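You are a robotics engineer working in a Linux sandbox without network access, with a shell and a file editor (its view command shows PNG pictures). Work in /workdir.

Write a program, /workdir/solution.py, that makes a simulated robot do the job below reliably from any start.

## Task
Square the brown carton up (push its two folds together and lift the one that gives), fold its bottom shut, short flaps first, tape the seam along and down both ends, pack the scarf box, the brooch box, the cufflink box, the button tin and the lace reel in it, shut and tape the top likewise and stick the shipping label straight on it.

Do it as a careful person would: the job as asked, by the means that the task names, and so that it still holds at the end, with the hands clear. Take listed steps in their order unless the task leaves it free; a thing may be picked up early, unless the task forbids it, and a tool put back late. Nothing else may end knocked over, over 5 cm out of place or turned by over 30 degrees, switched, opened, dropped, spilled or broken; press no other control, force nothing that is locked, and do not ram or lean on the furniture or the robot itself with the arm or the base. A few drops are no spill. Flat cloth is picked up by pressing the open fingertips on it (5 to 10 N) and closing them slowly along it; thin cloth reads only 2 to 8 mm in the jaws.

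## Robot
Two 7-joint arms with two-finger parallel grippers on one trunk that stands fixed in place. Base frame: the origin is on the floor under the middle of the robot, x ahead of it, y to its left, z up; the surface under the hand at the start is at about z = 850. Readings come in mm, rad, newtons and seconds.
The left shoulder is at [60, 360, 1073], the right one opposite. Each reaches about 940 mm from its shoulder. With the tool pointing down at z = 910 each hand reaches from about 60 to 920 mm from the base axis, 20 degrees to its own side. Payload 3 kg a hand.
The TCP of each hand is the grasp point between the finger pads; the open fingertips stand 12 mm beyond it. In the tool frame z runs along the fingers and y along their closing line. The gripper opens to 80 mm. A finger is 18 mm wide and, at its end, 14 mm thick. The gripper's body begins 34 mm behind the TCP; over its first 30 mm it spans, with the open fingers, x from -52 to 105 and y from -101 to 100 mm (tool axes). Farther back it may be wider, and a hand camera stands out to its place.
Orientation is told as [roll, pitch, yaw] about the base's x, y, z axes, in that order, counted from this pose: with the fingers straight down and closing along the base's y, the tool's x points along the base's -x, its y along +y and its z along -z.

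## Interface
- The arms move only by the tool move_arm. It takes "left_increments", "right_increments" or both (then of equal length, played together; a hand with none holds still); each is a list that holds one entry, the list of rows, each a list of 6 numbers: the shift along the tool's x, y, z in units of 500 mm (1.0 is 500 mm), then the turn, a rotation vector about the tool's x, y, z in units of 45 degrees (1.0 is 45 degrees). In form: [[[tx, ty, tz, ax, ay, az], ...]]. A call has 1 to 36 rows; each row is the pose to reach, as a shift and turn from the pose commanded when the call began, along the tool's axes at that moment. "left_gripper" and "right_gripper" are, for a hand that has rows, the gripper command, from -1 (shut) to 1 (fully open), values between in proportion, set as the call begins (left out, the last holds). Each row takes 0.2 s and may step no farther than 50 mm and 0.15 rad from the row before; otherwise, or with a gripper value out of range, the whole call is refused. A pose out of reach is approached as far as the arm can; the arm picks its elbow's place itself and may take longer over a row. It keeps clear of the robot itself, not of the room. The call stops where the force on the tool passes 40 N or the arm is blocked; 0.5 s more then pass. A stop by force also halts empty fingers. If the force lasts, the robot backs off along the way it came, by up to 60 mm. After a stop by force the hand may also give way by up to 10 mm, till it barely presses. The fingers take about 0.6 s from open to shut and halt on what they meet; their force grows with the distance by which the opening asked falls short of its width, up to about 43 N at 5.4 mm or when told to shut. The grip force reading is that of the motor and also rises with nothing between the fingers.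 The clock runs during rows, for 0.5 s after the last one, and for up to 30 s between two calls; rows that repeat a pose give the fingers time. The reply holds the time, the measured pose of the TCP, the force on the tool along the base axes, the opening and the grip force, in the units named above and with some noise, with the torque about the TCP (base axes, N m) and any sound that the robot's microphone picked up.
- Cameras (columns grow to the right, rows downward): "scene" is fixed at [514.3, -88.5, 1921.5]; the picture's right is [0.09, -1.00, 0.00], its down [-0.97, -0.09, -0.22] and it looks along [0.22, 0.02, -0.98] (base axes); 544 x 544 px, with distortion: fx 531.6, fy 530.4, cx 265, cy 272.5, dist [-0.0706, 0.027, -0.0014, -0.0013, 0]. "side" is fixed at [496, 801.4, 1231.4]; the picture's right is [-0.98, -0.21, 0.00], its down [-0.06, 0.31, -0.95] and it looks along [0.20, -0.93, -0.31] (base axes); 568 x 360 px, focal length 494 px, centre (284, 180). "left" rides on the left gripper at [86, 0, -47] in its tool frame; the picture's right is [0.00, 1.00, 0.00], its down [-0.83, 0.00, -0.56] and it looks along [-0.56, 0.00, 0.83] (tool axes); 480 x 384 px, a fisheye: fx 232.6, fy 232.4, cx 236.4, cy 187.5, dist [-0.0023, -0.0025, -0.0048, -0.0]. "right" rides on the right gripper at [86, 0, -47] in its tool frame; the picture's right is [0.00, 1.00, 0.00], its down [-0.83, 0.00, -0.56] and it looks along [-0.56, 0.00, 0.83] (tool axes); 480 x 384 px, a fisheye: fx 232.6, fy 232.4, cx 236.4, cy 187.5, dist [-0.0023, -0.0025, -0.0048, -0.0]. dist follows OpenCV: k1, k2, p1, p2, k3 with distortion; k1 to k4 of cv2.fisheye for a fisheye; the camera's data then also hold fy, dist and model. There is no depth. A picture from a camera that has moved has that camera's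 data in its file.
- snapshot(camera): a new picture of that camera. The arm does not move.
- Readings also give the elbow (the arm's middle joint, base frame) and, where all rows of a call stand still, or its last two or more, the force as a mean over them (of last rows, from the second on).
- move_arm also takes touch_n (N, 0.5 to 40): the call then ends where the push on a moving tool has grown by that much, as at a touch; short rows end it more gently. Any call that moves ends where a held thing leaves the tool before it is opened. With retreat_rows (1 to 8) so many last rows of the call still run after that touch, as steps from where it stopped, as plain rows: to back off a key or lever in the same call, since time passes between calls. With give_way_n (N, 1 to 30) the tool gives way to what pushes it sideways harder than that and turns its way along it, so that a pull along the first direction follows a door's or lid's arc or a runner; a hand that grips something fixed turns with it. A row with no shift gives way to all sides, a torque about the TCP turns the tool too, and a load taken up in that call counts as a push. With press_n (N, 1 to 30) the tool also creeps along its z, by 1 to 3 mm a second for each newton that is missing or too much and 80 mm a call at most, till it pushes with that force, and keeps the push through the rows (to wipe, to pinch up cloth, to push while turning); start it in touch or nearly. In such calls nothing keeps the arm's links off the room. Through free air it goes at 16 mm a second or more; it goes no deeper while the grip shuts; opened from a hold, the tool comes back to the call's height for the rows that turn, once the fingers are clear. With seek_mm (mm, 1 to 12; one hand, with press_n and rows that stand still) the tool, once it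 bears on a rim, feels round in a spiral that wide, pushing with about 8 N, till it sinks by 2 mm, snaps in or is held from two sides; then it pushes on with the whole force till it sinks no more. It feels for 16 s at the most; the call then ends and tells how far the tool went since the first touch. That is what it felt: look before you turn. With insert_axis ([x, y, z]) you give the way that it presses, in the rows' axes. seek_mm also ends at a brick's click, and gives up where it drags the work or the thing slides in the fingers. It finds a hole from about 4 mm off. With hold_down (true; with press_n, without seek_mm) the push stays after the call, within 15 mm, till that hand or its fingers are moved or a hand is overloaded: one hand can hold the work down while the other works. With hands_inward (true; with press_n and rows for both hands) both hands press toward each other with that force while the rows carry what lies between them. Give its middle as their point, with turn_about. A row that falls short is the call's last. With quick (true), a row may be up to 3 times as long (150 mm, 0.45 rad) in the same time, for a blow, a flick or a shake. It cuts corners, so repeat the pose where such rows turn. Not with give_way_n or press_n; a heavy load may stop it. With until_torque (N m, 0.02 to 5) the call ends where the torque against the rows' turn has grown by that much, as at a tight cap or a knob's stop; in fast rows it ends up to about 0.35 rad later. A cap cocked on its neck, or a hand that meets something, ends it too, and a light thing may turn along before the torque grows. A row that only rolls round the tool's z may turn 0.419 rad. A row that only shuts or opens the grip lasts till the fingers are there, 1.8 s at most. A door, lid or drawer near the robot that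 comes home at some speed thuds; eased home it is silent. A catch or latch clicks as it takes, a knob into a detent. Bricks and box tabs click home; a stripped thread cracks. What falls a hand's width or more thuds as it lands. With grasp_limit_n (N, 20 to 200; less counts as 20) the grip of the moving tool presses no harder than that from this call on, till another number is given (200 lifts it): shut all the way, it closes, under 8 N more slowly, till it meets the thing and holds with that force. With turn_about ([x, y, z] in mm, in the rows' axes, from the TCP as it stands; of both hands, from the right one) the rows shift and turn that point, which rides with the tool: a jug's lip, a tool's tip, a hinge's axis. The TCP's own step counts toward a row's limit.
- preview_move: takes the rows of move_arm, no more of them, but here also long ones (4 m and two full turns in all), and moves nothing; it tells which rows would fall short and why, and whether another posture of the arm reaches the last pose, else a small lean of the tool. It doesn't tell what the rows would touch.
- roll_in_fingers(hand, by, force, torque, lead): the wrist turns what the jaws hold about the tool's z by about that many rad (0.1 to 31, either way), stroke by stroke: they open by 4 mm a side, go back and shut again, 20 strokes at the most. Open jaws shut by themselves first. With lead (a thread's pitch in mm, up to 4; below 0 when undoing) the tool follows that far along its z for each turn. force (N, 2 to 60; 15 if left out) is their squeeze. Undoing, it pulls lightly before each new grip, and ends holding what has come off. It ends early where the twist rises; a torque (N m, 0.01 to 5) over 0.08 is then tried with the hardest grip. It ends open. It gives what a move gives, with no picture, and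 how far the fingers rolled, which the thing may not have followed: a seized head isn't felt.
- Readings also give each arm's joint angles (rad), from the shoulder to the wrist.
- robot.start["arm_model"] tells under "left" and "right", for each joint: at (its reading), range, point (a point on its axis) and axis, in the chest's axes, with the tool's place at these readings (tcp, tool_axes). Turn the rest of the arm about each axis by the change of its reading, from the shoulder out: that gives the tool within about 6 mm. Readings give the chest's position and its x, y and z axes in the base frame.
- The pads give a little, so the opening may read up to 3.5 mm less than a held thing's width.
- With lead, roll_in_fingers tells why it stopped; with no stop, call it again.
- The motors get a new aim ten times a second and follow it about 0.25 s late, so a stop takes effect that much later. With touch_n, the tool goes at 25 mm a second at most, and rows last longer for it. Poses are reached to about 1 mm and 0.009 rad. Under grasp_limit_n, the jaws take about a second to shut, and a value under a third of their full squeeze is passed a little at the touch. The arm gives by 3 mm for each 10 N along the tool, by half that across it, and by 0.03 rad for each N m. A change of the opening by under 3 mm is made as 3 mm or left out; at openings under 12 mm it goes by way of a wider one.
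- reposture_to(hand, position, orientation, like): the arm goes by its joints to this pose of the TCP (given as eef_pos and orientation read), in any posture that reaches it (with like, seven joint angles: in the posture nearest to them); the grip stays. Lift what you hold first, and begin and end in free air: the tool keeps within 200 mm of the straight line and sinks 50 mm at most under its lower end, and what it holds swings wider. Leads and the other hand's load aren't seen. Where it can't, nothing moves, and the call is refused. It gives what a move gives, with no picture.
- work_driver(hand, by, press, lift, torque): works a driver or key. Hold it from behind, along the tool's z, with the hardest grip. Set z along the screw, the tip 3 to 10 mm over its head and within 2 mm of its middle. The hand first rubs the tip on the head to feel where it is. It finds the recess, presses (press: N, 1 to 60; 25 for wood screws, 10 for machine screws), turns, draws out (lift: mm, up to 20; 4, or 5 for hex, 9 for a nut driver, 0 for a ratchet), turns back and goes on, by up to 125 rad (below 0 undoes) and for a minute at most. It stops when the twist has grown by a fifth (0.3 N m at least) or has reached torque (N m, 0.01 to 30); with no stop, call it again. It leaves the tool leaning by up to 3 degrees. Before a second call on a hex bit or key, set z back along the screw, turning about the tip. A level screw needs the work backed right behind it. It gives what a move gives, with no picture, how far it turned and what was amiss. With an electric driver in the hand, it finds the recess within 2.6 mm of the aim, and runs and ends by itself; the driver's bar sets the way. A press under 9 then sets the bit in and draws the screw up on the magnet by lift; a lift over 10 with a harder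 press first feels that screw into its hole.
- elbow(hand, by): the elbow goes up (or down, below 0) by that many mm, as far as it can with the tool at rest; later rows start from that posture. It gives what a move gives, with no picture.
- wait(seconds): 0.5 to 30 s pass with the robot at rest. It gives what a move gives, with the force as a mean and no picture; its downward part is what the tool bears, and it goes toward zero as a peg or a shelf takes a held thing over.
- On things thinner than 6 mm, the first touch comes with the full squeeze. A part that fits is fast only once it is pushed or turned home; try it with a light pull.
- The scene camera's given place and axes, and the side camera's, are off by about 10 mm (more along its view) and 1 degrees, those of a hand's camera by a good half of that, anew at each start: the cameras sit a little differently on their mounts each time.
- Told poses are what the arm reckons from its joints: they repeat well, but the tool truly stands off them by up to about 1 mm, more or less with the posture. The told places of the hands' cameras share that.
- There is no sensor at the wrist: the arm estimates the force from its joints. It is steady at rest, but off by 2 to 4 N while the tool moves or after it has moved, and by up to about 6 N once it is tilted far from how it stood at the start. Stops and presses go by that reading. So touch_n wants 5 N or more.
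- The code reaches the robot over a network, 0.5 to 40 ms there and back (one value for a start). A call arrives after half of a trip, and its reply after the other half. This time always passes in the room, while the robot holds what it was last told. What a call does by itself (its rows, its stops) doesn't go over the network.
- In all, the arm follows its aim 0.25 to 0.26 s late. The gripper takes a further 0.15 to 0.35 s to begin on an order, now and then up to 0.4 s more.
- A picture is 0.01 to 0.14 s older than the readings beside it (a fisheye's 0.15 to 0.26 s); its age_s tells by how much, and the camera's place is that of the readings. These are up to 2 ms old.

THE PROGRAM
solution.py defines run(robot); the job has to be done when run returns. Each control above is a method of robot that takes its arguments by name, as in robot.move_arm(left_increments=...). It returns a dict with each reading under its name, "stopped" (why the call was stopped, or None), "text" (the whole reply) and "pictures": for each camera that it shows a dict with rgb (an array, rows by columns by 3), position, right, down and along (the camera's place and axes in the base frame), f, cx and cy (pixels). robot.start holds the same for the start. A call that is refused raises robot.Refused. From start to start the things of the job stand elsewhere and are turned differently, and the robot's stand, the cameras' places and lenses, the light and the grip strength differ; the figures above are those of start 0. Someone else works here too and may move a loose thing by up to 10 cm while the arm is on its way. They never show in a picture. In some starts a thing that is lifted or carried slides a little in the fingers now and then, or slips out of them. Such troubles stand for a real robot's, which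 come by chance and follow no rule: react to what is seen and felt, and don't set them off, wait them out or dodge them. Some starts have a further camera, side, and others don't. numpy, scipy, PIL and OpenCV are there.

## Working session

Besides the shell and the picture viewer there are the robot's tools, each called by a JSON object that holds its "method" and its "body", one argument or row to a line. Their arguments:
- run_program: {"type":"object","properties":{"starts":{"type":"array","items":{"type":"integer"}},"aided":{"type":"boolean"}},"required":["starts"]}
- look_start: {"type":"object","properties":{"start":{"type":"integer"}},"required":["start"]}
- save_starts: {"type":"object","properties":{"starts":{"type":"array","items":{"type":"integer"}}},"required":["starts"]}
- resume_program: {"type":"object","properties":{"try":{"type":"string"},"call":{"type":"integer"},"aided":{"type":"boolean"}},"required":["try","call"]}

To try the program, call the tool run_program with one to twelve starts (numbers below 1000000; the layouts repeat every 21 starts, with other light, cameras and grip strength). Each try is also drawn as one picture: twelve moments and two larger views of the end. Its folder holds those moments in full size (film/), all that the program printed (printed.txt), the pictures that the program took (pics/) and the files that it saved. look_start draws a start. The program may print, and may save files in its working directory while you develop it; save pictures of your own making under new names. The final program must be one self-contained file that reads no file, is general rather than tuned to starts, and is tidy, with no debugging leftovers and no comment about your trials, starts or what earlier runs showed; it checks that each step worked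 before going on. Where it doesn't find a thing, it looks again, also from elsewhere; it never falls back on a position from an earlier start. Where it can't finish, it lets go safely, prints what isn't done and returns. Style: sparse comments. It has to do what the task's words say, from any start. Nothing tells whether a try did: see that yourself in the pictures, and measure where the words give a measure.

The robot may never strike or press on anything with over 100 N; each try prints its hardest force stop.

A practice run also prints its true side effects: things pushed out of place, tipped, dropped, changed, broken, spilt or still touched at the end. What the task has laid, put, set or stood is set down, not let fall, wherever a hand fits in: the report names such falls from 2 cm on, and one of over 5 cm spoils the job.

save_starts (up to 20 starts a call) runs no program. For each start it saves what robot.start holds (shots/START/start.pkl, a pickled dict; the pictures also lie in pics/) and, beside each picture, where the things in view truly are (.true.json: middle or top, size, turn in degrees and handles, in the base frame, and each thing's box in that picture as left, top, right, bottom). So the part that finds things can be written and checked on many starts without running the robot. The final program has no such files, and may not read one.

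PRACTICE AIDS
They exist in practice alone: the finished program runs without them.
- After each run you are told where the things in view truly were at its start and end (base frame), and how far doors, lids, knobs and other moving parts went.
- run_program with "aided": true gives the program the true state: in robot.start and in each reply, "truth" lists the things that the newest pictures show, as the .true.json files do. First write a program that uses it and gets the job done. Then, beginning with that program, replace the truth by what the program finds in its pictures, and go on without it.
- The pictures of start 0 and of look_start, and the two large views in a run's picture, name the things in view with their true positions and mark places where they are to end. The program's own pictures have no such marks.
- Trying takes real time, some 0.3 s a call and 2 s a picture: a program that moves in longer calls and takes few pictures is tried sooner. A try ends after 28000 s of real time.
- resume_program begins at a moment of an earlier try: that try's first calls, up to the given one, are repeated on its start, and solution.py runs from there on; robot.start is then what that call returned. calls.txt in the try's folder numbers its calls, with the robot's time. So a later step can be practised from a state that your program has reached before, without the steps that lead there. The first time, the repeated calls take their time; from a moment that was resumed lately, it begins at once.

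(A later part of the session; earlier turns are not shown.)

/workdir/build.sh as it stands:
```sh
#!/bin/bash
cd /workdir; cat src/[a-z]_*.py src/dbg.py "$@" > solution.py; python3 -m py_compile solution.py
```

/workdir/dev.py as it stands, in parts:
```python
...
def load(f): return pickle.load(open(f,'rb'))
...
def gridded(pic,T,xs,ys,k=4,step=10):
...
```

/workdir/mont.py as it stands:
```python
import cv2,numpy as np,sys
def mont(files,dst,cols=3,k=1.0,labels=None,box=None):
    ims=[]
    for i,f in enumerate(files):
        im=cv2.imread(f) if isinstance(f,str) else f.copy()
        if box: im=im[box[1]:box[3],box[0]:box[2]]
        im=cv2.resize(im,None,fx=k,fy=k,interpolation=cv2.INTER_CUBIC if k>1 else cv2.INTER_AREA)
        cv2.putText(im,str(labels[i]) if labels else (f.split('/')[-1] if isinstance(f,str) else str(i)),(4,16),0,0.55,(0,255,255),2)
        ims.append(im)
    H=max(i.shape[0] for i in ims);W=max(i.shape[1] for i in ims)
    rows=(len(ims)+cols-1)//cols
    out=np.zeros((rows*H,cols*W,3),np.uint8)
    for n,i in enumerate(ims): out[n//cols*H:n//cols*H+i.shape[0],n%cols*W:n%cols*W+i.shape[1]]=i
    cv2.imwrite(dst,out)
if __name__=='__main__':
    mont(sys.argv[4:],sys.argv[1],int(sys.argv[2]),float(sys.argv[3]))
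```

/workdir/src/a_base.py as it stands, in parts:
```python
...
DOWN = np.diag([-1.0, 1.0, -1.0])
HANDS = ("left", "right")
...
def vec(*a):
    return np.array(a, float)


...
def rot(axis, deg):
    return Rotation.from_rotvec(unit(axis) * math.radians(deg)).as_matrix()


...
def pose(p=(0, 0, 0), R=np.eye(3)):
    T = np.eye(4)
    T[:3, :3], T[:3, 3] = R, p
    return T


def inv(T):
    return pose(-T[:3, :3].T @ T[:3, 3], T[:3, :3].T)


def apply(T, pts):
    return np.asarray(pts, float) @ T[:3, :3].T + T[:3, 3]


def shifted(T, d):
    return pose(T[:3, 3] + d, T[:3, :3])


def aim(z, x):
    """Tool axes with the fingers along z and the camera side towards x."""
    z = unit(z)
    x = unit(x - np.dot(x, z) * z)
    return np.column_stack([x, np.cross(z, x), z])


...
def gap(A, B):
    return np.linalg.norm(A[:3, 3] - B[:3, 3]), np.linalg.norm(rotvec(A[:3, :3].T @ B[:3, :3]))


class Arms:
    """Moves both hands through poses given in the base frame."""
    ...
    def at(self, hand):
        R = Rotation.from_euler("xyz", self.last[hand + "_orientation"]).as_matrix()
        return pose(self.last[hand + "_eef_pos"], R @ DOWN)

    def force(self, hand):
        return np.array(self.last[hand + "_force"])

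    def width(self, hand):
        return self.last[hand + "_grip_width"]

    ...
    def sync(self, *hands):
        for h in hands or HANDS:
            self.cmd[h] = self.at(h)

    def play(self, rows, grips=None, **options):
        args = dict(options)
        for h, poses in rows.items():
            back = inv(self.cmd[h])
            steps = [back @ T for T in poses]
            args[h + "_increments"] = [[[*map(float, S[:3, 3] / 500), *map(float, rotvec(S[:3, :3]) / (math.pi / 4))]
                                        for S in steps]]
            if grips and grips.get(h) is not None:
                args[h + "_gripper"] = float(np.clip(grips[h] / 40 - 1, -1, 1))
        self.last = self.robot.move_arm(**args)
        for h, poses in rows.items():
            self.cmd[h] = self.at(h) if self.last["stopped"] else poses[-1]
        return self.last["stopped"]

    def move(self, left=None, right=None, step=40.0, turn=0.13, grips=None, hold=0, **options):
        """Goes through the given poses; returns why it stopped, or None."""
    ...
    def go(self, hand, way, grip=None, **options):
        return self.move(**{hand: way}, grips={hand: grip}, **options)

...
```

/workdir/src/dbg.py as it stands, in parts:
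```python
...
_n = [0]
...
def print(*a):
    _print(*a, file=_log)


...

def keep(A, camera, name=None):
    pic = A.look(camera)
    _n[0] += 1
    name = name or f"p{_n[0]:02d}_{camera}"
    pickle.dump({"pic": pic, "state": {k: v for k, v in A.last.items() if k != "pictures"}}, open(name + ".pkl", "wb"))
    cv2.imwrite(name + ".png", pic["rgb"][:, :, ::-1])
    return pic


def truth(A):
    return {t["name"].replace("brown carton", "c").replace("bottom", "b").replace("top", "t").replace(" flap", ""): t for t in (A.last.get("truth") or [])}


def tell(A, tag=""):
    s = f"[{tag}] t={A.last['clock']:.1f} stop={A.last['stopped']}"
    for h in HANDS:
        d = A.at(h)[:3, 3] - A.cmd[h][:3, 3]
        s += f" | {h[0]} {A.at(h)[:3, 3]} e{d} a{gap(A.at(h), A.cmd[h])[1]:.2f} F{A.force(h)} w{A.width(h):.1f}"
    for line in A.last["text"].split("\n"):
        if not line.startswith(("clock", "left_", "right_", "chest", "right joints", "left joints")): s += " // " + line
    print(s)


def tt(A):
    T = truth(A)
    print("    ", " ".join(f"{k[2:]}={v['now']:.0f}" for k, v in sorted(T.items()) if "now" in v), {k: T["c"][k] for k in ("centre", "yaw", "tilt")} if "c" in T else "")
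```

View /workdir/v/a.png

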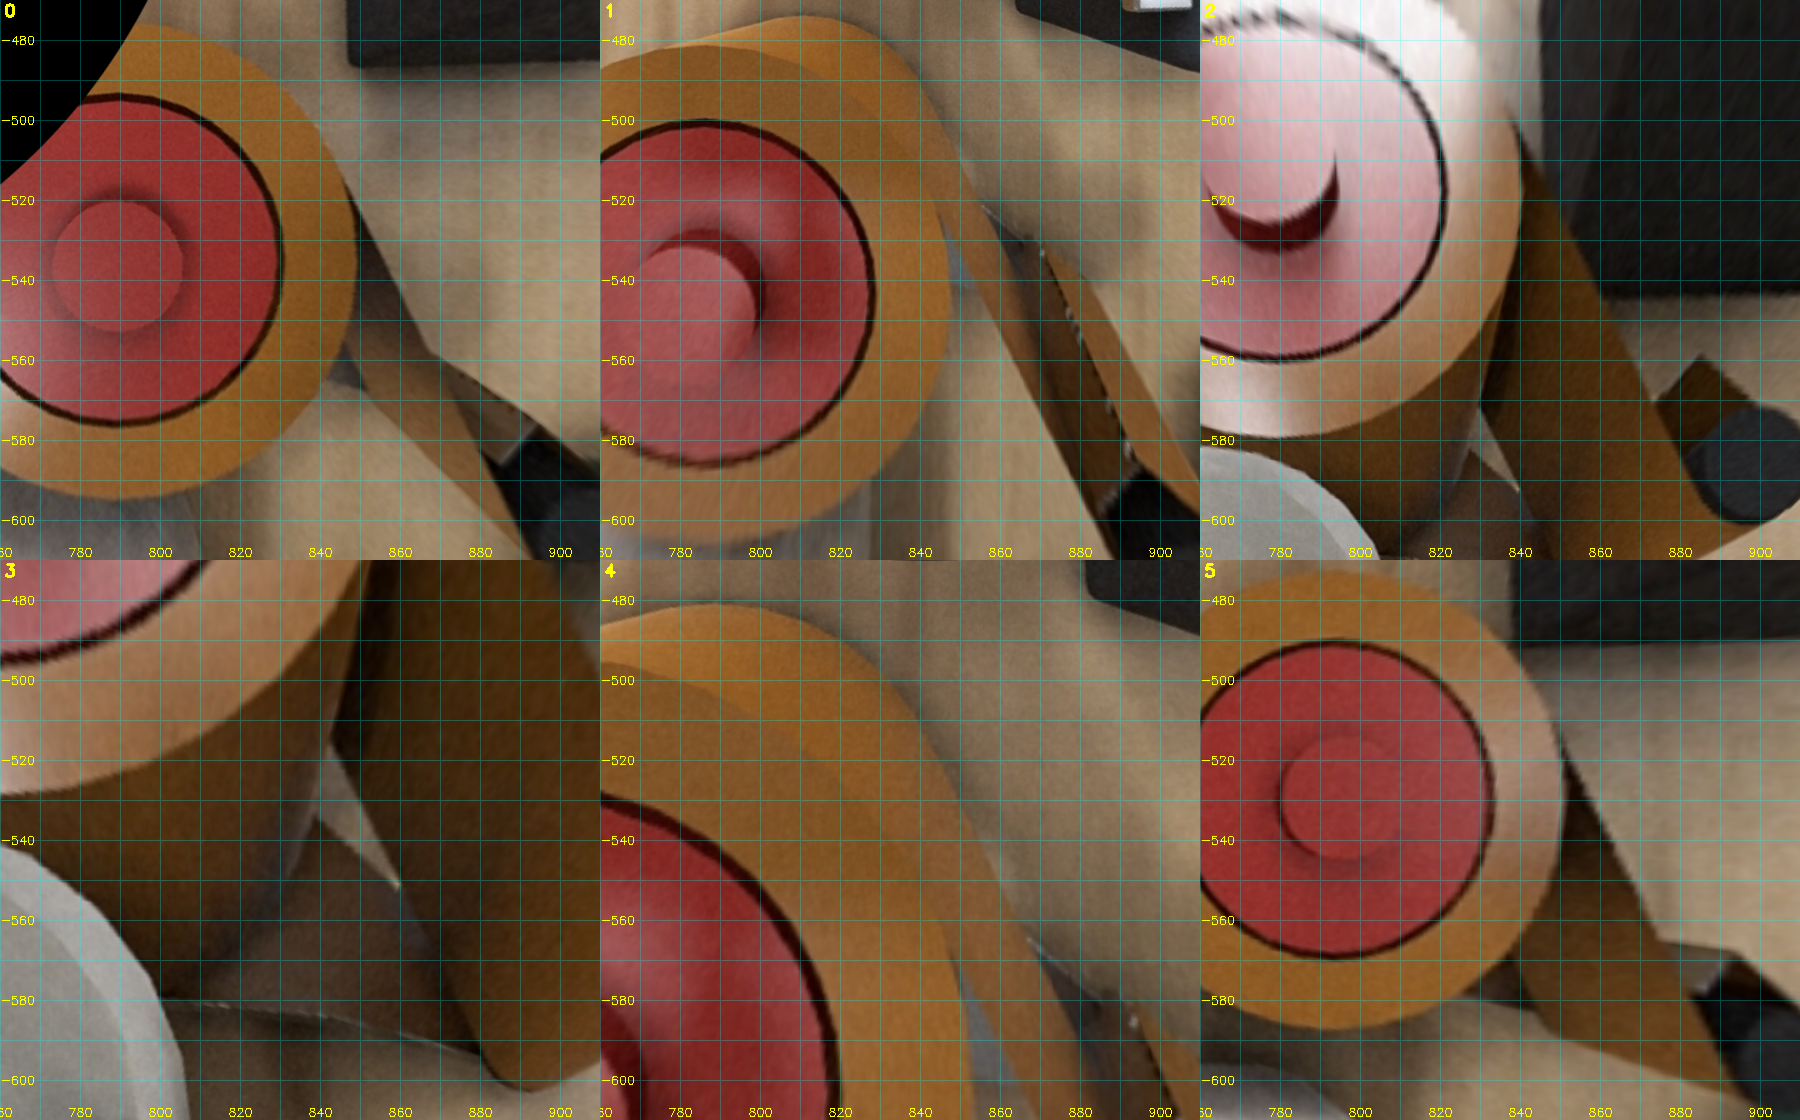

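```bash
cd /workdir; python3 - <<'E'
s=open('src/a_base.py').read()
s=s.replace('''        for h, poses in rows.items():
            self.cmd[h] = self.at(h) if self.last["stopped"] else poses[-1]
        return self.last["stopped"]
''','''        short = [h for h in rows if h + " hand out of reach" in self.last["text"]]
        for h, poses in rows.items():
            self.cmd[h] = self.at(h) if self.last["stopped"] or h in short else poses[-1]
        return self.last["stopped"] or ("out of reach" if short else None)
''')
open('src/a_base.py','w').write(s)
s=open('src/dbg.py').read()
s=s[:s.index('def keep')]+'''def keep(A, camera, name=None):
    r = A.robot.snapshot(camera=camera)
    pic = r["pictures"][camera]
    _n[0] += 1
    name = f"p{_n[0]:02d}_{name or camera}"
    A.truth = r.get("truth")
    pickle.dump({"pic": pic, "truth": r.get("truth"), "state": {k: v for k, v in A.last.items() if k != "pictures"}}, open(name + ".pkl", "wb"))
    cv2.imwrite(name + ".png", pic["rgb"][:, :, ::-1])
    return pic


def truth(A):
    return {t["name"].replace("brown carton", "c").replace("bottom", "b").replace("top", "t").replace(" flap", ""): t for t in (A.last.get("truth") or [])}


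def tell(A, tag="", hands=HANDS):
    s = f"[{tag}] t={A.last['clock']:.1f}" + (f" STOP={A.last['stopped']}" if A.last['stopped'] else "")
    for h in hands:
        d = A.at(h)[:3, 3] - A.cmd[h][:3, 3]
        s += f" | {h[0]} {A.at(h)[:3, 3].round().astype(int)} e{np.linalg.norm(d):.1f}/{gap(A.at(h), A.cmd[h])[1]:.2f} F{A.force(h)} w{A.width(h):.1f}"
    for line in A.last["text"].split("\\n"):
        if not line.startswith(("clock", "left_", "right_", "chest", "right joints", "left joints")): s += " // " + line
    print(s)


def tt(A):
    T = truth(A)
    print("    ", " ".join(f"{k[2:].replace(' ', '_')}={v['now']:.0f}" for k, v in sorted(T.items()) if "now" in v and k.startswith("c ")), [T["c"][k] for k in ("centre", "yaw", "tilt")] if "c" in T else "")
'''
open('src/dbg.py','w').write(s)
E
cat > exp/e2.py <<'E'


def run(robot):
    A = Arms(robot)
    c = truth(A)["c"]
    o = vec(*c["centre"][:2], 850)
    u = rot(Z, c["yaw"]) @ X
    v = np.cross(Z, u)

    def tip(p, out, tilt):
        z = -Z * math.cos(math.radians(tilt)) - out * math.sin(math.radians(tilt))
        R = aim(z, out)
        return pose(p - R @ vec(-9, 0, 12), R)
    L = lambda s, h, t=15: tip(o + s * u + h * Z, -u, t)
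    Rr = lambda s, h, t=15: tip(o + s * u + h * Z, u, t)
    A.move(L(-125, 150), Rr(275, 150), grips={"left": 0, "right": 0})
    tell(A, "above")
    keep(A, "right"); print([t for t in A.truth or [] if 'carton' not in t['name']])
    A.move(L(-125, 20), Rr(275, 20))
    print([t for t in A.last["truth"] if 'carton' not in t['name']])
    for h, f, s in (("left", L, -125), ("right", Rr, 275)):
        A.go(h, f(s, -10), step=3, touch_n=5)
        tell(A, "table")
        A.go(h, shifted(A.at(h), 2 * Z))
        print(apply(inv(pose(o, np.column_stack([u, v, Z]))), apply(A.at(h), vec(-9, 0, 12))))
    A.go("left", shifted(A.cmd["left"], 13 * u), step=3)
    tell(A, "left in")
    keep(A, "side"); keep(A, "left"); keep(A, "right")
    A.go("right", shifted(A.cmd["right"], -25 * u), step=1, touch_n=5)
    tell(A, "right in"); keep(A, "side"); tt(A)
    p = apply(inv(pose(o, np.column_stack([u, v, Z]))), apply(A.at("right"), vec(-9, 0, 12)))
    print(p)
    r = p[0] - 110
    for a in (5, 10, 20, 30, 45, 60, 70):
        A.go("right", Rr(110 + (r-1) * math.cos(math.radians(a)), p[2] + (r - 10) * math.sin(math.radians(a))), step=5, hold=2)
        tell(A, a); tt(A)
        keep(A, "side")
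    A.go("right", shifted(A.cmd["right"], 100 * u), step=10, hold=2)
    tell(A, "off"); keep(A, "side"); tt(A)
    A.last = robot.wait(seconds=3); tt(A)
E
./build.sh exp/e2.py
```

```text
(no output)
```

{"method": "run_program", "body": {
  "starts": [2],
  "aided": true
}}

```text
start 2: the program ran to its end; ended at 39 s after 30 calls; force stops 0; side effects: pc carton left is still touched; picture: runs/005_start2/film.png
truly, at the start (base frame, mm): brown carton middle [715.0, -15.0, 852.0], turned -95.0 degrees; scarf box middle [686.0, 278.0, 872.0], turned 83.0 degrees; brown carton inside top [671.0, -11.0, 928.0], turned -95.0 degrees; brooch box middle [765.0, 220.0, 871.0], turned 83.0 degrees; cufflink box middle [776.0, 315.0, 873.0], turned 83.0 degrees; button tin middle [847.0, 210.0, 873.0], turned 83.0 degrees; lace reel middle [859.0, 305.0, 873.0], turned 83.0 degrees; shipping label middle [984.0, -318.0, 925.0], turned -89.0 degrees; brown carton back bottom flap middle [615.0, -157.0, 861.0], turned to 0.0 degrees (shut 90.0, open 0.0); brown carton right bottom flap middle [616.0, -192.0, 854.0], turned to -0.0 degrees (shut 90.0, open 0.0); brown carton back wall middle [703.0, -164.0, 861.0], turned to 178.0 degrees (shut 90.0, open 0.0); brown carton right wall middle [701.0, -199.0, 854.0], turned to 2.0 degrees (shut 90.0, open 0.0); brown carton front bottom flap middle [627.0, -8.0, 852.0], turned to 0.0 degrees (shut 90.0, open 0.0); brown carton left bottom flap middle [633.0, 27.0, 858.0], turned to 0.0 degrees (shut 90.0, open 0.0); brown carton back top flap middle [792.0, -171.0, 861.0], turned to 0.0 degrees (shut 90.0, open 0.0); brown carton left wall middle [718.0, 20.0, 858.0], turned to 2.0 degrees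 (shut 90.0, open 0.0)
truly, at the end (base frame, mm): brown carton middle [717.0, -10.0, 852.0], turned -95.0 degrees; scarf box middle [686.0, 278.0, 872.0], turned 83.0 degrees; brown carton inside top [672.0, -6.0, 928.0], turned -95.0 degrees; brooch box middle [765.0, 220.0, 871.0], turned 83.0 degrees; cufflink box middle [776.0, 315.0, 873.0], turned 83.0 degrees; button tin middle [847.0, 210.0, 873.0], turned 83.0 degrees; lace reel middle [859.0, 305.0, 873.0], turned 83.0 degrees; shipping label middle [984.0, -318.0, 925.0], turned -89.0 degrees; brown carton left wall middle [720.0, 24.0, 858.0], turned to 2.0 degrees (shut 90.0, open 0.0); brown carton left bottom flap middle [635.0, 32.0, 858.0], turned to 0.0 degrees (shut 90.0, open 0.0); brown carton left top flap middle [805.0, 17.0, 858.0], turned to 0.0 degrees (shut 90.0, open 0.0); brown carton front bottom flap middle [628.0, -2.0, 852.0], turned to 0.0 degrees (shut 90.0, open 0.0); brown carton front top flap middle [805.0, -19.0, 852.0], turned to 0.0 degrees (shut 90.0, open 0.0); order board middle [770.0, 267.0, 854.0], turned 83.0 degrees; brown carton right wall middle [700.0, -195.0, 854.0], turned to 2.0 degrees (shut 90.0, open 0.0); work table second drawer middle [775.0, 45.0, 704.0], slid to 0.0 (shut 0.0, open 296.0)
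truly, parts that move: brown carton back bottom flap turns from 90 (shut) to 0 (open) degrees: 0 at the start, 0 to 0 on the way, 0 at the end; brown carton right bottom flap turns from 90 (shut) to 0 (open) degrees: -0 at the start, -0 to -0 on the way, -0 at the end; brown carton back wall turns from 90 (shut) to 0 (open) degrees: 178 at the start, 178 to 178 on the way, 178 at the end; brown carton right wall turns from 90 (shut) to 0 (open) degrees: 2 at the start, 2 to 2 on the way, 2 at the end; brown carton front bottom flap turns from 90 (shut) to 0 (open) degrees: 0 at the start, 0 to 0 on the way, 0 at the end; brown carton left bottom flap turns from 90 (shut) to 0 (open) degrees: 0 at the start, 0 to 0 on the way, 0 at the end; brown carton back top flap turns from 90 (shut) to 0 (open) degrees: 0 at the start, 0 to 0 on the way, 0 at the end; brown carton left wall turns from 90 (shut) to 0 (open) degrees: 2 at the start, 2 to 2 on the way, 2 at the end
```

```bash
cd /workdir; R=runs/005_start2; cut -c1-330 $R/log.txt | head -40; grep -o "{'name': 'red tape gun[^}]*}" $R/log.txt; python3 mont.py v/a.png 3 1.1 $R/p0[2-5]*.png $R/p0[79]*.png
```

```text
[above] t=4.7 | l [ 727  123 1010] e1.8/0.00 F[ 0.8 -2.2 -0.2] w0.0 | r [ 690 -299 1010] e1.5/0.00 F[-1.3 -1.  -1.3] w0.0
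[{'name': 'scarf box', 'centre': [686.0, 278.0, 872.0], 'size': [110.0, 50.0, 28.0], 'yaw': 83.0, 'tilt': 0, 'foot_top_z': [858.0, 886.0]}, {'name': 'brooch box', 'centre': [765.0, 220.0, 871.0], 'size': [50.0, 45.0, 26.0], 'yaw': 83.0, 'tilt': 0, 'foot_top_z': [858.0, 884.0]}, {'name': 'cufflink box', 'centre': [776.0, 315.0, 8
[{'name': 'scarf box', 'centre': [686.0, 278.0, 872.0], 'size': [110.0, 50.0, 28.0], 'yaw': 83.0, 'tilt': 0, 'foot_top_z': [858.0, 886.0]}, {'name': 'brooch box', 'centre': [765.0, 220.0, 871.0], 'size': [50.0, 45.0, 26.0], 'yaw': 83.0, 'tilt': 0, 'foot_top_z': [858.0, 884.0]}, {'name': 'cufflink box', 'centre': [776.0, 315.0, 8
[table] t=8.8 STOP=stopped in row 8 (left hand): the force on the tool changed by as much as was asked; the commanded pose now lies on the row's line, as far along as the tool got | l [727 122 864] e0.0/0.00 F[ 1.8 -1.6  1.1] w0.0 | r [ 689 -301  880] e0.8/0.00 F[-1.8  2.  -2.4] w0.0 // stopped in row 8 (left hand): the force on
[-125.5   -0.1    6.7]
[table] t=11.5 STOP=stopped in row 7 (right hand): the force on the tool changed by as much as was asked; the commanded pose now lies on the row's line, as far along as the tool got | l [727 122 866] e0.2/0.00 F[ 1.8 -1.6 -1. ] w0.0 | r [ 690 -301  864] e0.0/0.00 F[-1.7  0.3  0. ] w0.0 // stopped in row 7 (right hand): the force
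[275.2  -0.3   6.9]
[left in] t=13.8 | l [726 109 866] e0.6/0.00 F[ 1.2 -0.1  0.6] w0.0 | r [ 690 -301  866] e0.2/0.00 F[-1.   1.3 -1.3] w0.0
[right in] t=18.9 STOP=stopped in row 23 (right hand): the force on the tool changed by as much as was asked; the commanded pose now lies on the row's line, as far along as the tool got | l [726 110 867] e1.3/0.00 F[0.8 0.  1.4] w0.0 | r [ 691 -281  866] e0.0/0.00 F[-1.5  0.  -0.8] w0.0 // stopped in row 23 (right hand): the for
     back_b=0 back_wall=178 left_b=0 left_t=0 left_wall=2 right_b=-0 right_t=-0 right_wall=2 [[716.0, -10.0, 852.0], -95.0, 0]
[254.8  -0.4   6.4]
[5] t=20.4 | l [726 110 867] e1.4/0.00 F[0.9 0.  1.5] w0.0 | r [ 691 -280  878] e0.9/0.00 F[-1.6  0.7 -2.1] w0.0
     back_wall=178 front_t=0 left_b=0 left_t=0 left_wall=2 right_b=-0 right_t=-0 right_wall=2 [[716.0, -10.0, 852.0], -95.0, 0]
[10] t=22.0 | l [726 110 867] e1.4/0.00 F[ 0.7 -0.1  1.4] w0.0 | r [ 692 -278  889] e0.3/0.00 F[-1.2  0.8 -2.9] w0.0
     back_b=0 back_wall=178 left_b=0 left_t=0 left_wall=2 right_b=-0 right_t=-0 right_wall=2 [[716.0, -10.0, 852.0], -95.0, 0]
[20] t=23.9 | l [726 110 867] e1.4/0.00 F[ 0.9 -0.1  1.3] w0.0 | r [ 693 -272  912] e0.7/0.00 F[-1.1  0.  -2. ] w0.0
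     back_wall=178 front_b=0 left_b=0 left_t=0 left_wall=2 right_b=-0 right_t=-0 right_wall=2 [[716.0, -10.0, 852.0], -95.0, 0]
[30] t=25.9 | l [726 110 867] e1.3/0.00 F[ 1.  -0.1  1.3] w0.0 | r [ 693 -261  934] e0.9/0.00 F[-0.8 -0.4 -3. ] w0.0
     back_wall=178 front_b=0 left_b=0 left_t=0 left_wall=2 right_b=-0 right_t=-0 right_wall=2 [[716.0, -10.0, 852.0], -95.0, 0]
[45] t=28.4 | l [726 110 867] e1.3/0.00 F[ 1.  -0.3  1.3] w0.0 | r [ 696 -238  962] e0.9/0.00 F[-2.2  0.7 -1.9] w0.0
     back_wall=178 front_b=0 left_b=0 left_t=0 left_wall=2 right_b=-0 right_t=-0 right_wall=2 [[716.0, -10.0, 852.0], -95.0, 0]
[60] t=30.9 | l [726 110 867] e1.3/0.00 F[ 1.  -0.1  1.3] w0.0 | r [ 698 -209  983] e1.0/0.00 F[-1.   0.  -0.9] w0.0
     back_wall=178 front_b=0 front_t=0 left_b=0 left_t=0 left_wall=2 right_b=-0 right_wall=2 [[717.0, -10.0, 852.0], -95.0, 0]
[70] t=32.9 | l [726 110 867] e1.3/0.00 F[ 1.  -0.2  1.3] w0.0 | r [ 700 -186  992] e0.5/0.00 F[-1.3  0.3 -0.8] w0.0
     back_b=0 back_wall=178 front_b=0 front_t=0 left_b=0 left_t=0 left_wall=2 right_wall=2 [[717.0, -10.0, 852.0], -95.0, 0]
[off] t=35.8 | l [726 110 867] e1.3/0.00 F[ 1.  -0.1  1.2] w0.0 | r [ 691 -285  993] e0.9/0.00 F[-1.2  2.3 -0.9] w0.0
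     front_b=0 front_t=0 left_b=0 left_t=0 left_wall=2 right_wall=2 [[717.0, -10.0, 852.0], -95.0, 0]
     front_b=0 front_t=0 left_b=0 left_t=0 left_wall=2 right_wall=2 [[717.0, -10.0, 852.0], -95.0, 0]
```

View /workdir/v/a.png

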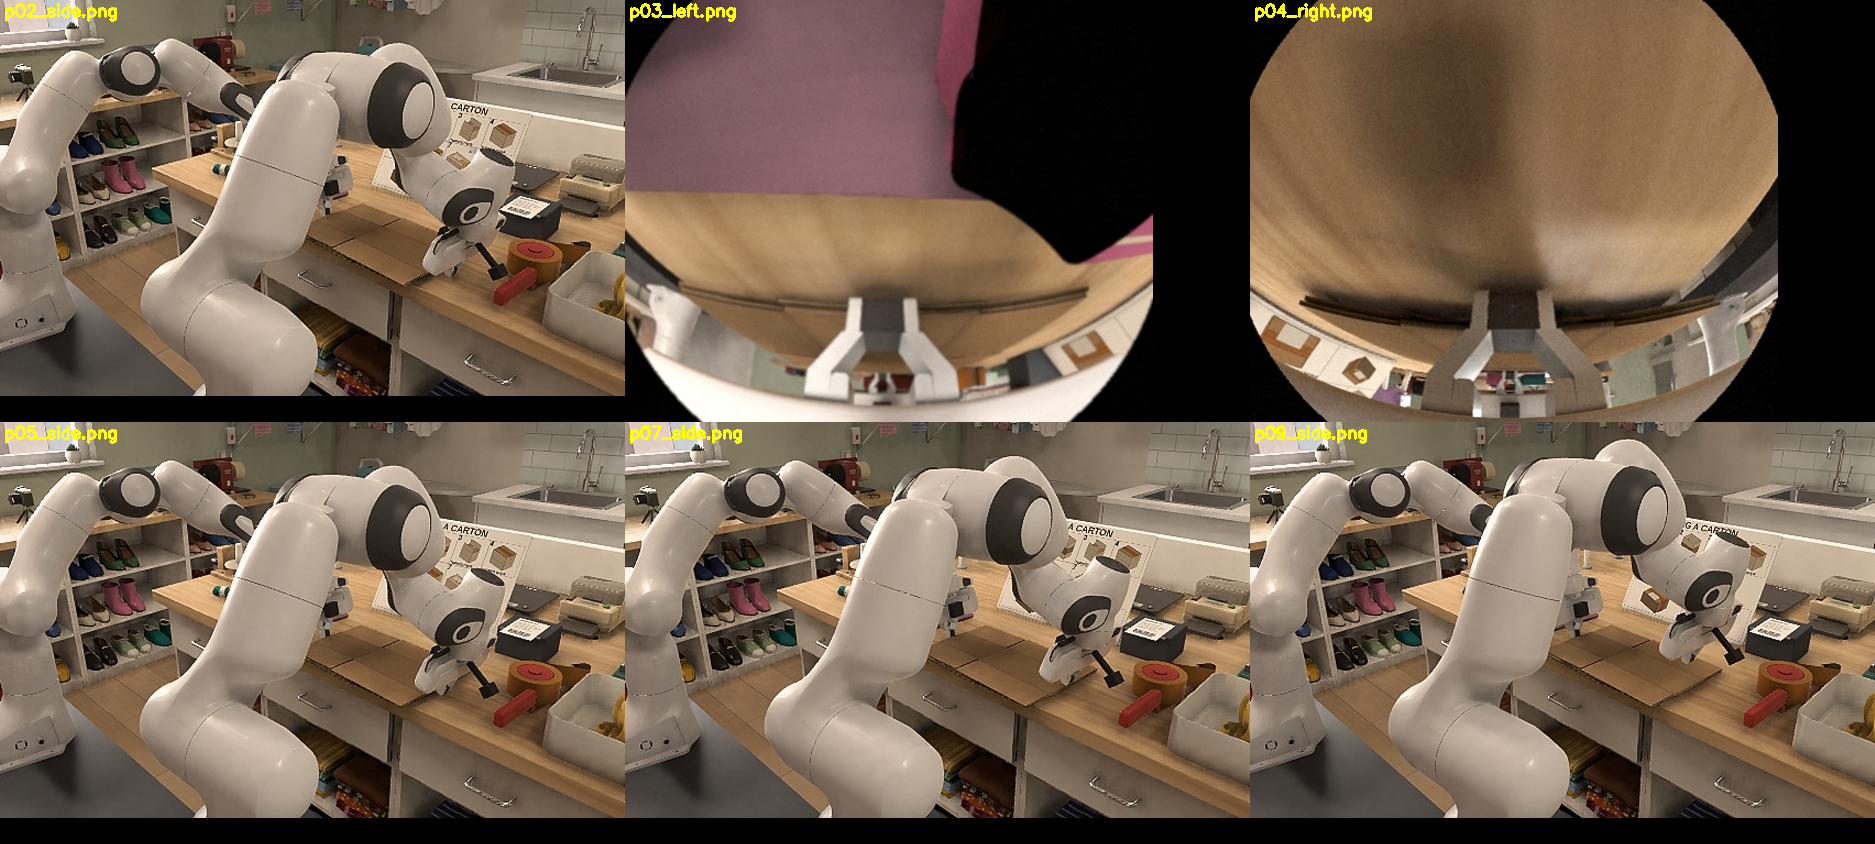

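```bash
cd /workdir; python3 - <<'E'
s=open('src/dbg.py').read()
s=s.replace('''(f" STOP={A.last['stopped']}" if A.last['stopped'] else "")''','''(f" STOP={A.last['stopped'][11:70]}" if A.last['stopped'] else "")''')
s=s.replace('''"left joints")): s +=''','''"left joints", "stopped")): s +=''')
open('src/dbg.py','w').write(s)
E
cat > exp/e2.py <<'E'


def run(robot):
    A = Arms(robot)
    c = truth(A)["c"]
    o = vec(*c["centre"][:2], 850)
    u = rot(Z, c["yaw"]) @ X
    v = np.cross(Z, u)
    F = inv(pose(o, np.column_stack([u, v, Z])))
    # pictures of the hand
    A.move(pose(vec(560, 60, 1050), DOWN), pose(vec(560,-330,1050), rot(Z, 90) @ rot(Y,-45) @ DOWN), hold=3)
    tell(A, "see"); keep(A, "right")
    A.move(pose(vec(560, 0, 1050), rot(Z,-90)@DOWN), hold=3); keep(A, "right")
    A.move(right=pose(vec(720, -450, 1000), DOWN), hold=3); keep(A, "right")
    print([t for t in A.truth or [] if 'gun' in t['name'] or 'feeder' in t['name'] or 'leaf' in t['name']])

    def tip(p, out, tilt, cam):
        z = -Z * math.cos(math.radians(tilt)) - out * math.sin(math.radians(tilt))
        R = aim(z, out * cam)
        return pose(p - R @ vec(-9 * cam, 0, 12), R)
    L = lambda s, h, t=0: tip(o + s * u + h * Z, -u, t, 1)
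    Rr = lambda s, h, t=0: tip(o + s * u + h * Z, u, t, -1)
    rp = lambda: apply(F, apply(A.at("right"), vec(9, 0, 12)))
    A.move(L(-120, 150), Rr(270, 150), grips={"left": 0, "right": 0})
    A.move(L(-120, 15), Rr(270, 15))
    tell(A, "above")
    for h, f, s in (("left", L, -120), ("right", Rr, 270)):
        A.go(h, f(s, -10), step=3, touch_n=5)
        tell(A, "table")
        A.go(h, shifted(A.at(h), 1.5 * Z))
    print(rp())
    A.go("left", shifted(A.cmd["left"], 9 * u), step=3)
    A.go("right", shifted(A.cmd["right"], -25 * u), step=1, touch_n=5)
    tell(A, "right in"); print(rp()); keep(A, "scene"); tt(A)
    A.go("right", A.cmd["right"], hold=4, press_n=8, insert_axis=[1, 0, 0]); tell(A, "press"); print(rp())
    A.sync("right")
    A.go("right", shifted(A.cmd["right"], 35*Z), step=2.5, press_n=8, insert_axis=[1, 0, 0]); tell(A, "lift"); print(rp())
    keep(A, "side"); tt(A); keep(A, "right")
    A.sync("right")
    p = rp()
    A.go("right", Rr(p[0]-3, p[2]+3, 35), step=5, turn=0.06); tell(A, "tilt"); keep(A, "side"); tt(A)
    for a in (20, 30, 45, 60, 70, 80, 90):
        r = 138
        A.move(L(-111 - max(0, (a-55)*23/35), 3), Rr(110 + r * math.cos(math.radians(a)), 2 + r * math.sin(math.radians(a)), 35), step=5, hold=2)
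        keep(A, "side"); A.last = robot.wait(seconds=0.5)
        tell(A, a); tt(A)
    A.go("right", shifted(A.cmd["right"], 60 * u), step=5, hold=2)
    tell(A, "off"); keep(A, "side"); tt(A)
    A.last = robot.wait(seconds=3); tt(A)
E
./build.sh exp/e2.py
```

```text
(no output)
```

{"method": "run_program", "body": {
  "starts": [2],
  "aided": true
}}

```text
start 2: the program ran to its end; ended at 63 s after 45 calls; force stops 0; side effects: none; picture: runs/006_start2/film.png
truly, at the start (base frame, mm): brown carton middle [715.0, -15.0, 852.0], turned -95.0 degrees; scarf box middle [686.0, 278.0, 872.0], turned 83.0 degrees; brown carton inside top [671.0, -11.0, 928.0], turned -95.0 degrees; brooch box middle [765.0, 220.0, 871.0], turned 83.0 degrees; cufflink box middle [776.0, 315.0, 873.0], turned 83.0 degrees; button tin middle [847.0, 210.0, 873.0], turned 83.0 degrees; lace reel middle [859.0, 305.0, 873.0], turned 83.0 degrees; shipping label middle [984.0, -318.0, 925.0], turned -89.0 degrees; brown carton back bottom flap middle [615.0, -157.0, 861.0], turned to 0.0 degrees (shut 90.0, open 0.0); brown carton right bottom flap middle [616.0, -192.0, 854.0], turned to -0.0 degrees (shut 90.0, open 0.0); brown carton back wall middle [703.0, -164.0, 861.0], turned to 178.0 degrees (shut 90.0, open 0.0); brown carton right wall middle [701.0, -199.0, 854.0], turned to 2.0 degrees (shut 90.0, open 0.0); brown carton front bottom flap middle [627.0, -8.0, 852.0], turned to 0.0 degrees (shut 90.0, open 0.0); brown carton left bottom flap middle [633.0, 27.0, 858.0], turned to 0.0 degrees (shut 90.0, open 0.0); brown carton back top flap middle [792.0, -171.0, 861.0], turned to 0.0 degrees (shut 90.0, open 0.0); brown carton left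 wall middle [718.0, 20.0, 858.0], turned to 2.0 degrees (shut 90.0, open 0.0)
truly, at the end (base frame, mm): brown carton middle [715.0, -13.0, 852.0], turned -94.0 degrees; scarf box middle [686.0, 278.0, 872.0], turned 83.0 degrees; brown carton inside top [671.0, -10.0, 929.0], turned -94.0 degrees; brooch box middle [765.0, 220.0, 871.0], turned 83.0 degrees; cufflink box middle [776.0, 315.0, 873.0], turned 83.0 degrees; button tin middle [847.0, 210.0, 873.0], turned 83.0 degrees; lace reel middle [859.0, 305.0, 873.0], turned 83.0 degrees; shipping label middle [984.0, -318.0, 925.0], turned -89.0 degrees; brown carton left wall middle [718.0, 22.0, 858.0], turned to 2.0 degrees (shut 90.0, open 0.0); brown carton left top flap middle [803.0, 15.0, 858.0], turned to 0.0 degrees (shut 90.0, open 0.0); brown carton left bottom flap middle [633.0, 28.0, 858.0], turned to 0.1 degrees (shut 90.0, open 0.0); brown carton back wall middle [704.0, -163.0, 861.0], turned to 178.0 degrees (shut 90.0, open 0.0); brown carton right wall middle [701.0, -198.0, 854.0], turned to 2.0 degrees (shut 90.0, open 0.0); order board middle [770.0, 267.0, 854.0], turned 83.0 degrees; brown carton right bottom flap middle [616.0, -191.0, 854.0], turned to -0.1 degrees (shut 90.0, open 0.0); brown carton back bottom flap middle [615.0, -156.0, 861.0], turned to 0.1 degrees (shut 90.0, open 0.0)
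truly, parts that move: brown carton back bottom flap turns from 90 (shut) to 0 (open) degrees: 0 at the start, 0 to 0.1 on the way, 0.1 at the end; brown carton right bottom flap turns from 90 (shut) to 0 (open) degrees: -0 at the start, -0.1 to -0 on the way, -0.1 at the end; brown carton back wall turns from 90 (shut) to 0 (open) degrees: 178 at the start, 178 to 178 on the way, 178 at the end; brown carton right wall turns from 90 (shut) to 0 (open) degrees: 2 at the start, 2 to 2 on the way, 2 at the end; brown carton front bottom flap turns from 90 (shut) to 0 (open) degrees: 0 at the start, 0 to 0 on the way, 0 at the end; brown carton left bottom flap turns from 90 (shut) to 0 (open) degrees: 0 at the start, 0 to 0.1 on the way, 0.1 at the end; brown carton back top flap turns from 90 (shut) to 0 (open) degrees: 0 at the start, 0 to 0.1 on the way, 0.1 at the end; brown carton left wall turns from 90 (shut) to 0 (open) degrees: 2 at the start, 2 to 2 on the way, 2 at the end
```

```bash
cd /workdir; R=$(ls -d runs/* | tail -1); cut -c1-700 $R/log.txt | head -40; python3 mont.py v/a.png 3 1.1 $R/p0[1256]*.png $R/p1[45]*.png
```

```text
[see] t=4.5 | l [ 560   60 1050] e0.7/0.00 F[ 0.3 -1.   0.5] w80.0 | r [ 560 -330 1050] e0.3/0.00 F[-2.2  1.7 -1.8] w80.0
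[{'name': 'red tape gun', 'centre': [788.0, -426.0, 879.0], 'size': [307.0, 125.0, 58.0], 'yaw': -3.0, 'tilt': 0, 'foot_top_z': [850.0, 908.0], 'handles': [[693.0, -437.0, 879.0]]}]
[above] t=16.7 | l [726 113 878] e0.7/0.01 F[ 0.6 -1.   1.3] w0.0 | r [ 691 -293  877] e0.2/0.00 F[-1.4  0.4  0.2] w0.0
[table] t=18.7 STOP=row 7 (left hand): the force on the tool changed by as much | l [726 114 862] e0.0/0.00 F[ 0.4 -0.1  1.6] w0.0 | r [ 691 -293  877] e0.2/0.00 F[-1.6  0.  -0.2] w0.0
[table] t=21.4 STOP=row 7 (right hand): the force on the tool changed by as muc | l [726 114 863] e0.4/0.00 F[ 0.6 -0.2  0.9] w0.0 | r [ 691 -293  862] e0.0/0.00 F[-0.9 -0.2  0.3] w0.0
[269.8   0.4   1.2]
[right in] t=27.0 STOP=row 16 (right hand): the force on the tool changed by as mu | l [726 106 863] e1.6/0.00 F[ 0.4  0.2 -0.2] w0.0 | r [ 692 -280  864] e0.0/0.00 F[-0.8 -1.3 -0.9] w0.0
[256.8  -0.    1.7]
     back_b=0 back_wall=178 left_b=0 left_t=0 left_wall=2 right_b=-0 right_t=-0 right_wall=2 [[716.0, -12.0, 852.0], -95.0, 0]
[press] t=28.5 | l [726 109 863] e4.3/0.00 F[ 0.5  5.3 -0.2] w0.0 | r [ 692 -277  863] e3.3/0.00 F[-0.9 -6.1 -1. ] w0.0
[253.6   0.2   1.4]
[lift] t=31.8 | l [726 106 864] e1.4/0.00 F[1.  0.2 0.3] w0.0 | r [ 693 -266  899] e10.8/0.00 F[-0.1 -1.3 -1. ] w0.0
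[242.8   0.2  37. ]
     back_b=0 back_wall=178 left_b=0 left_t=0 left_wall=2 right_b=-0 right_t=-0 right_wall=2 [[715.0, -13.0, 852.0], -94.0, 0]
[tilt] t=34.6 | l [726 106 864] e1.6/0.00 F[ 1.1 -0.1  0. ] w0.0 | r [ 693 -268  895] e0.2/0.01 F[-2.   2.9 -1.4] w0.0
     back_b=0 back_t=0 back_wall=178 left_b=0 left_t=0 left_wall=2 right_b=-0 right_wall=2 [[715.0, -13.0, 852.0], -94.0, 0]
[20] t=37.0 | l [726 106 864] e1.8/0.00 F[ 1.5 -0.2 -0.6] w0.0 | r [ 693 -268  904] e0.6/0.00 F[-1.8  1.8 -3. ] w0.0
     back_b=0 back_t=0 back_wall=178 left_b=0 left_t=0 left_wall=2 right_b=-0 right_wall=2 [[715.0, -13.0, 852.0], -94.0, 0]
[30] t=39.9 | l [726 106 864] e1.8/0.00 F[ 1.5 -0.2 -0.7] w0.0 | r [ 694 -258  926] e0.6/0.00 F[-1.7  2.6 -2. ] w0.0
     back_b=0 back_t=0 back_wall=178 left_b=0 left_t=0 left_wall=2 right_b=-0 right_wall=2 [[715.0, -13.0, 852.0], -94.0, 0]
[45] t=43.5 | l [726 106 864] e1.8/0.00 F[ 1.4 -0.2 -0.9] w0.0 | r [ 695 -236  954] e0.7/0.00 F[-1.9  1.5 -2.4] w0.0
     back_b=0 back_wall=178 front_t=0 left_b=0 left_t=0 left_wall=2 right_b=-0 right_wall=2 [[715.0, -13.0, 852.0], -94.0, 0]
[60] t=47.0 | l [726 109 864] e1.0/0.00 F[ 1.6 -1.4 -0.3] w0.0 | r [ 698 -208  976] e0.6/0.00 F[-1.5  2.5 -2.5] w0.0
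     back_b=0 back_wall=178 front_t=0 left_b=0 left_t=0 left_wall=2 right_b=-0 right_wall=2 [[715.0, -13.0, 852.0], -94.0, 0]
[70] t=50.0 | l [727 116 864] e1.6/0.00 F[ 0.7 -1.5  0.9] w0.0 | r [ 700 -186  986] e0.8/0.00 F[-2.   1.3 -2. ] w0.0
     back_b=0 back_wall=178 front_t=0 left_b=0 left_t=0 left_wall=2 right_b=-0 right_wall=2 [[715.0, -13.0, 852.0], -94.0, 0]
[80] t=52.9 | l [728 122 864] e1.5/0.00 F[ 0.9 -1.8  0.8] w0.0 | r [ 702 -163  993] e0.7/0.00 F[-1.6  1.9 -2.1] w0.0
     back_b=0 back_t=0 back_wall=178 left_b=0 left_t=0 left_wall=2 right_wall=2 [[715.0, -13.0, 852.0], -94.0, 0]
[90] t=55.9 | l [728 129 864] e1.4/0.00 F[-0.4 -2.1  0.3] w0.0 | r [ 704 -139  994] e0.7/0.00 F[-2.2  0.9 -3.2] w0.0
     back_b=0 back_t=0 back_wall=178 left_b=0 left_t=0 left_wall=2 right_wall=2 [[715.0, -13.0, 852.0], -94.0, 0]
[off] t=59.2 | l [728 129 864] e1.3/0.00 F[-0.4 -2.   0.4] w0.0 | r [ 698 -199  994] e0.8/0.00 F[-2.7  3.  -2.8] w0.0
     back_b=0 back_wall=178 left_b=0 left_t=0 left_wall=2 right_b=-0 right_wall=2 [[715.0, -13.0, 852.0], -94.0, 0]
     back_b=0 back_wall=178 left_b=0 left_t=0 left_wall=2 right_b=-0 right_wall=2 [[715.0, -13.0, 852.0], -94.0, 0]
```

View /workdir/v/a.png

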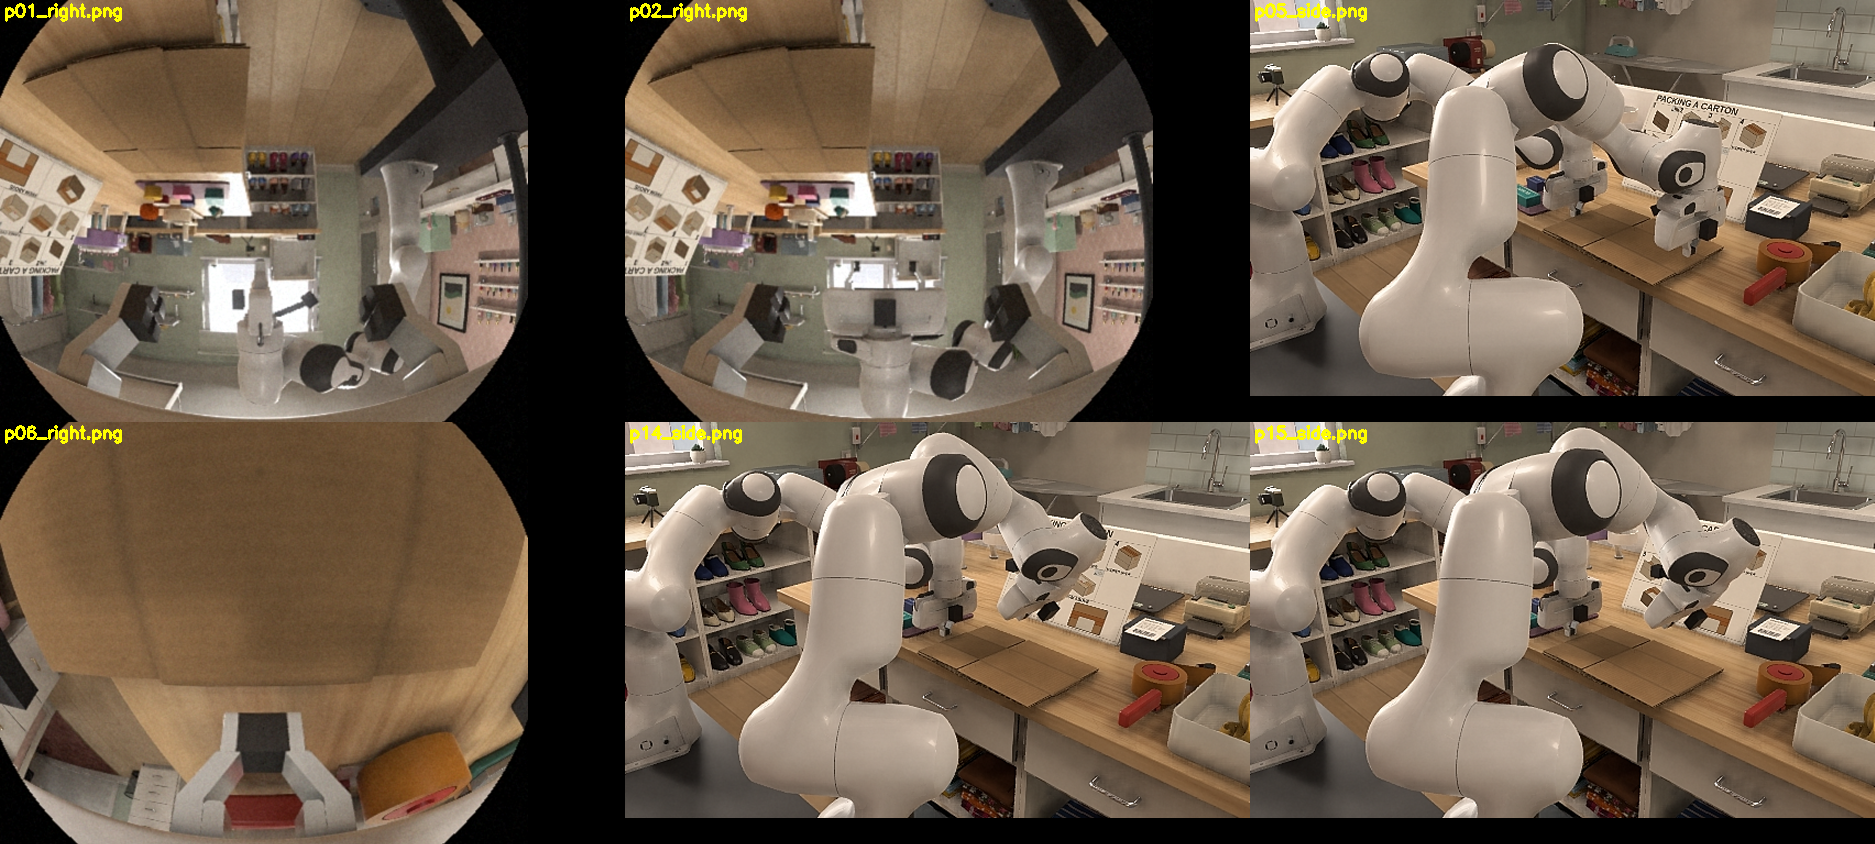

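```bash
cd /workdir; python3 - <<'E'
exec(open('/workdir/dev.py').read())
ims=[]
for f,ax in (('p01_right',0),('p02_right',1)):
    d=load(f'runs/006_start2/{f}.pkl');s=d['state']
    T=pose(s['left_eef_pos'],Rotation.from_euler('xyz',s['left_orientation']).as_matrix()@DOWN)
    R=np.column_stack([np.eye(3)[ax],-Z,np.cross(np.eye(3)[ax],-Z)])
    ims.append(gridded(d['pic'],T@pose(vec(0,0,0) if ax==0 else vec(-30,0,0),R),(-130,130),(-30,260),3,20))
mont(ims,'v/a.png',2)
E
cat > exp/e2.py <<'E'


def run(robot):
    A = Arms(robot)
    keep(A, "scene"); A.last = robot.wait(seconds=0.5)
    o = vec(716, -12, 850)
    u = rot(Z, -95) @ X
    v = np.cross(Z, u)
    F = inv(pose(o, np.column_stack([u, v, Z])))
    def tip(p, out, tilt, cam):
        z = -Z * math.cos(math.radians(tilt)) - out * math.sin(math.radians(tilt))
        R = aim(z, out * cam)
        return pose(p - R @ vec(-9 * cam, 0, 12), R)
    L = lambda s, h, t=0: tip(o + s * u + h * Z, -u, t, 1)
    Rr = lambda s, h, t=0: tip(o + s * u + h * Z, u, t, -1)
    rp = lambda: apply(F, apply(A.at("right"), vec(9, 0, 12)))
    A.go("right", [Rr(264, 8, 0), Rr(264, 5, 10)], step=3)
    A.go("right", Rr(255, 5, 10), step=1)
    keep(A, "side")
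    for k in range(4):
        A.go("right", shifted(A.cmd["right"], -1.5*u), hold=3); tell(A, "in"); tt(A)
    for k in range(10):
        A.go("right", shifted(A.cmd["right"], 2*Z), hold=3); tell(A, "up"); tt(A)
    keep(A, "right")
E
./build.sh exp/e2.py; cat runs/006_start2/calls.txt | sed -n 10,18p
```

```text
10 19.4 s move_arm
11 21.4 s move_arm
12 22.1 s move_arm
13 23.2 s move_arm
14 27.0 s move_arm
15 27.0 s snapshot
16 28.5 s move_arm
17 31.8 s move_arm
18 31.9 s snapshot
```

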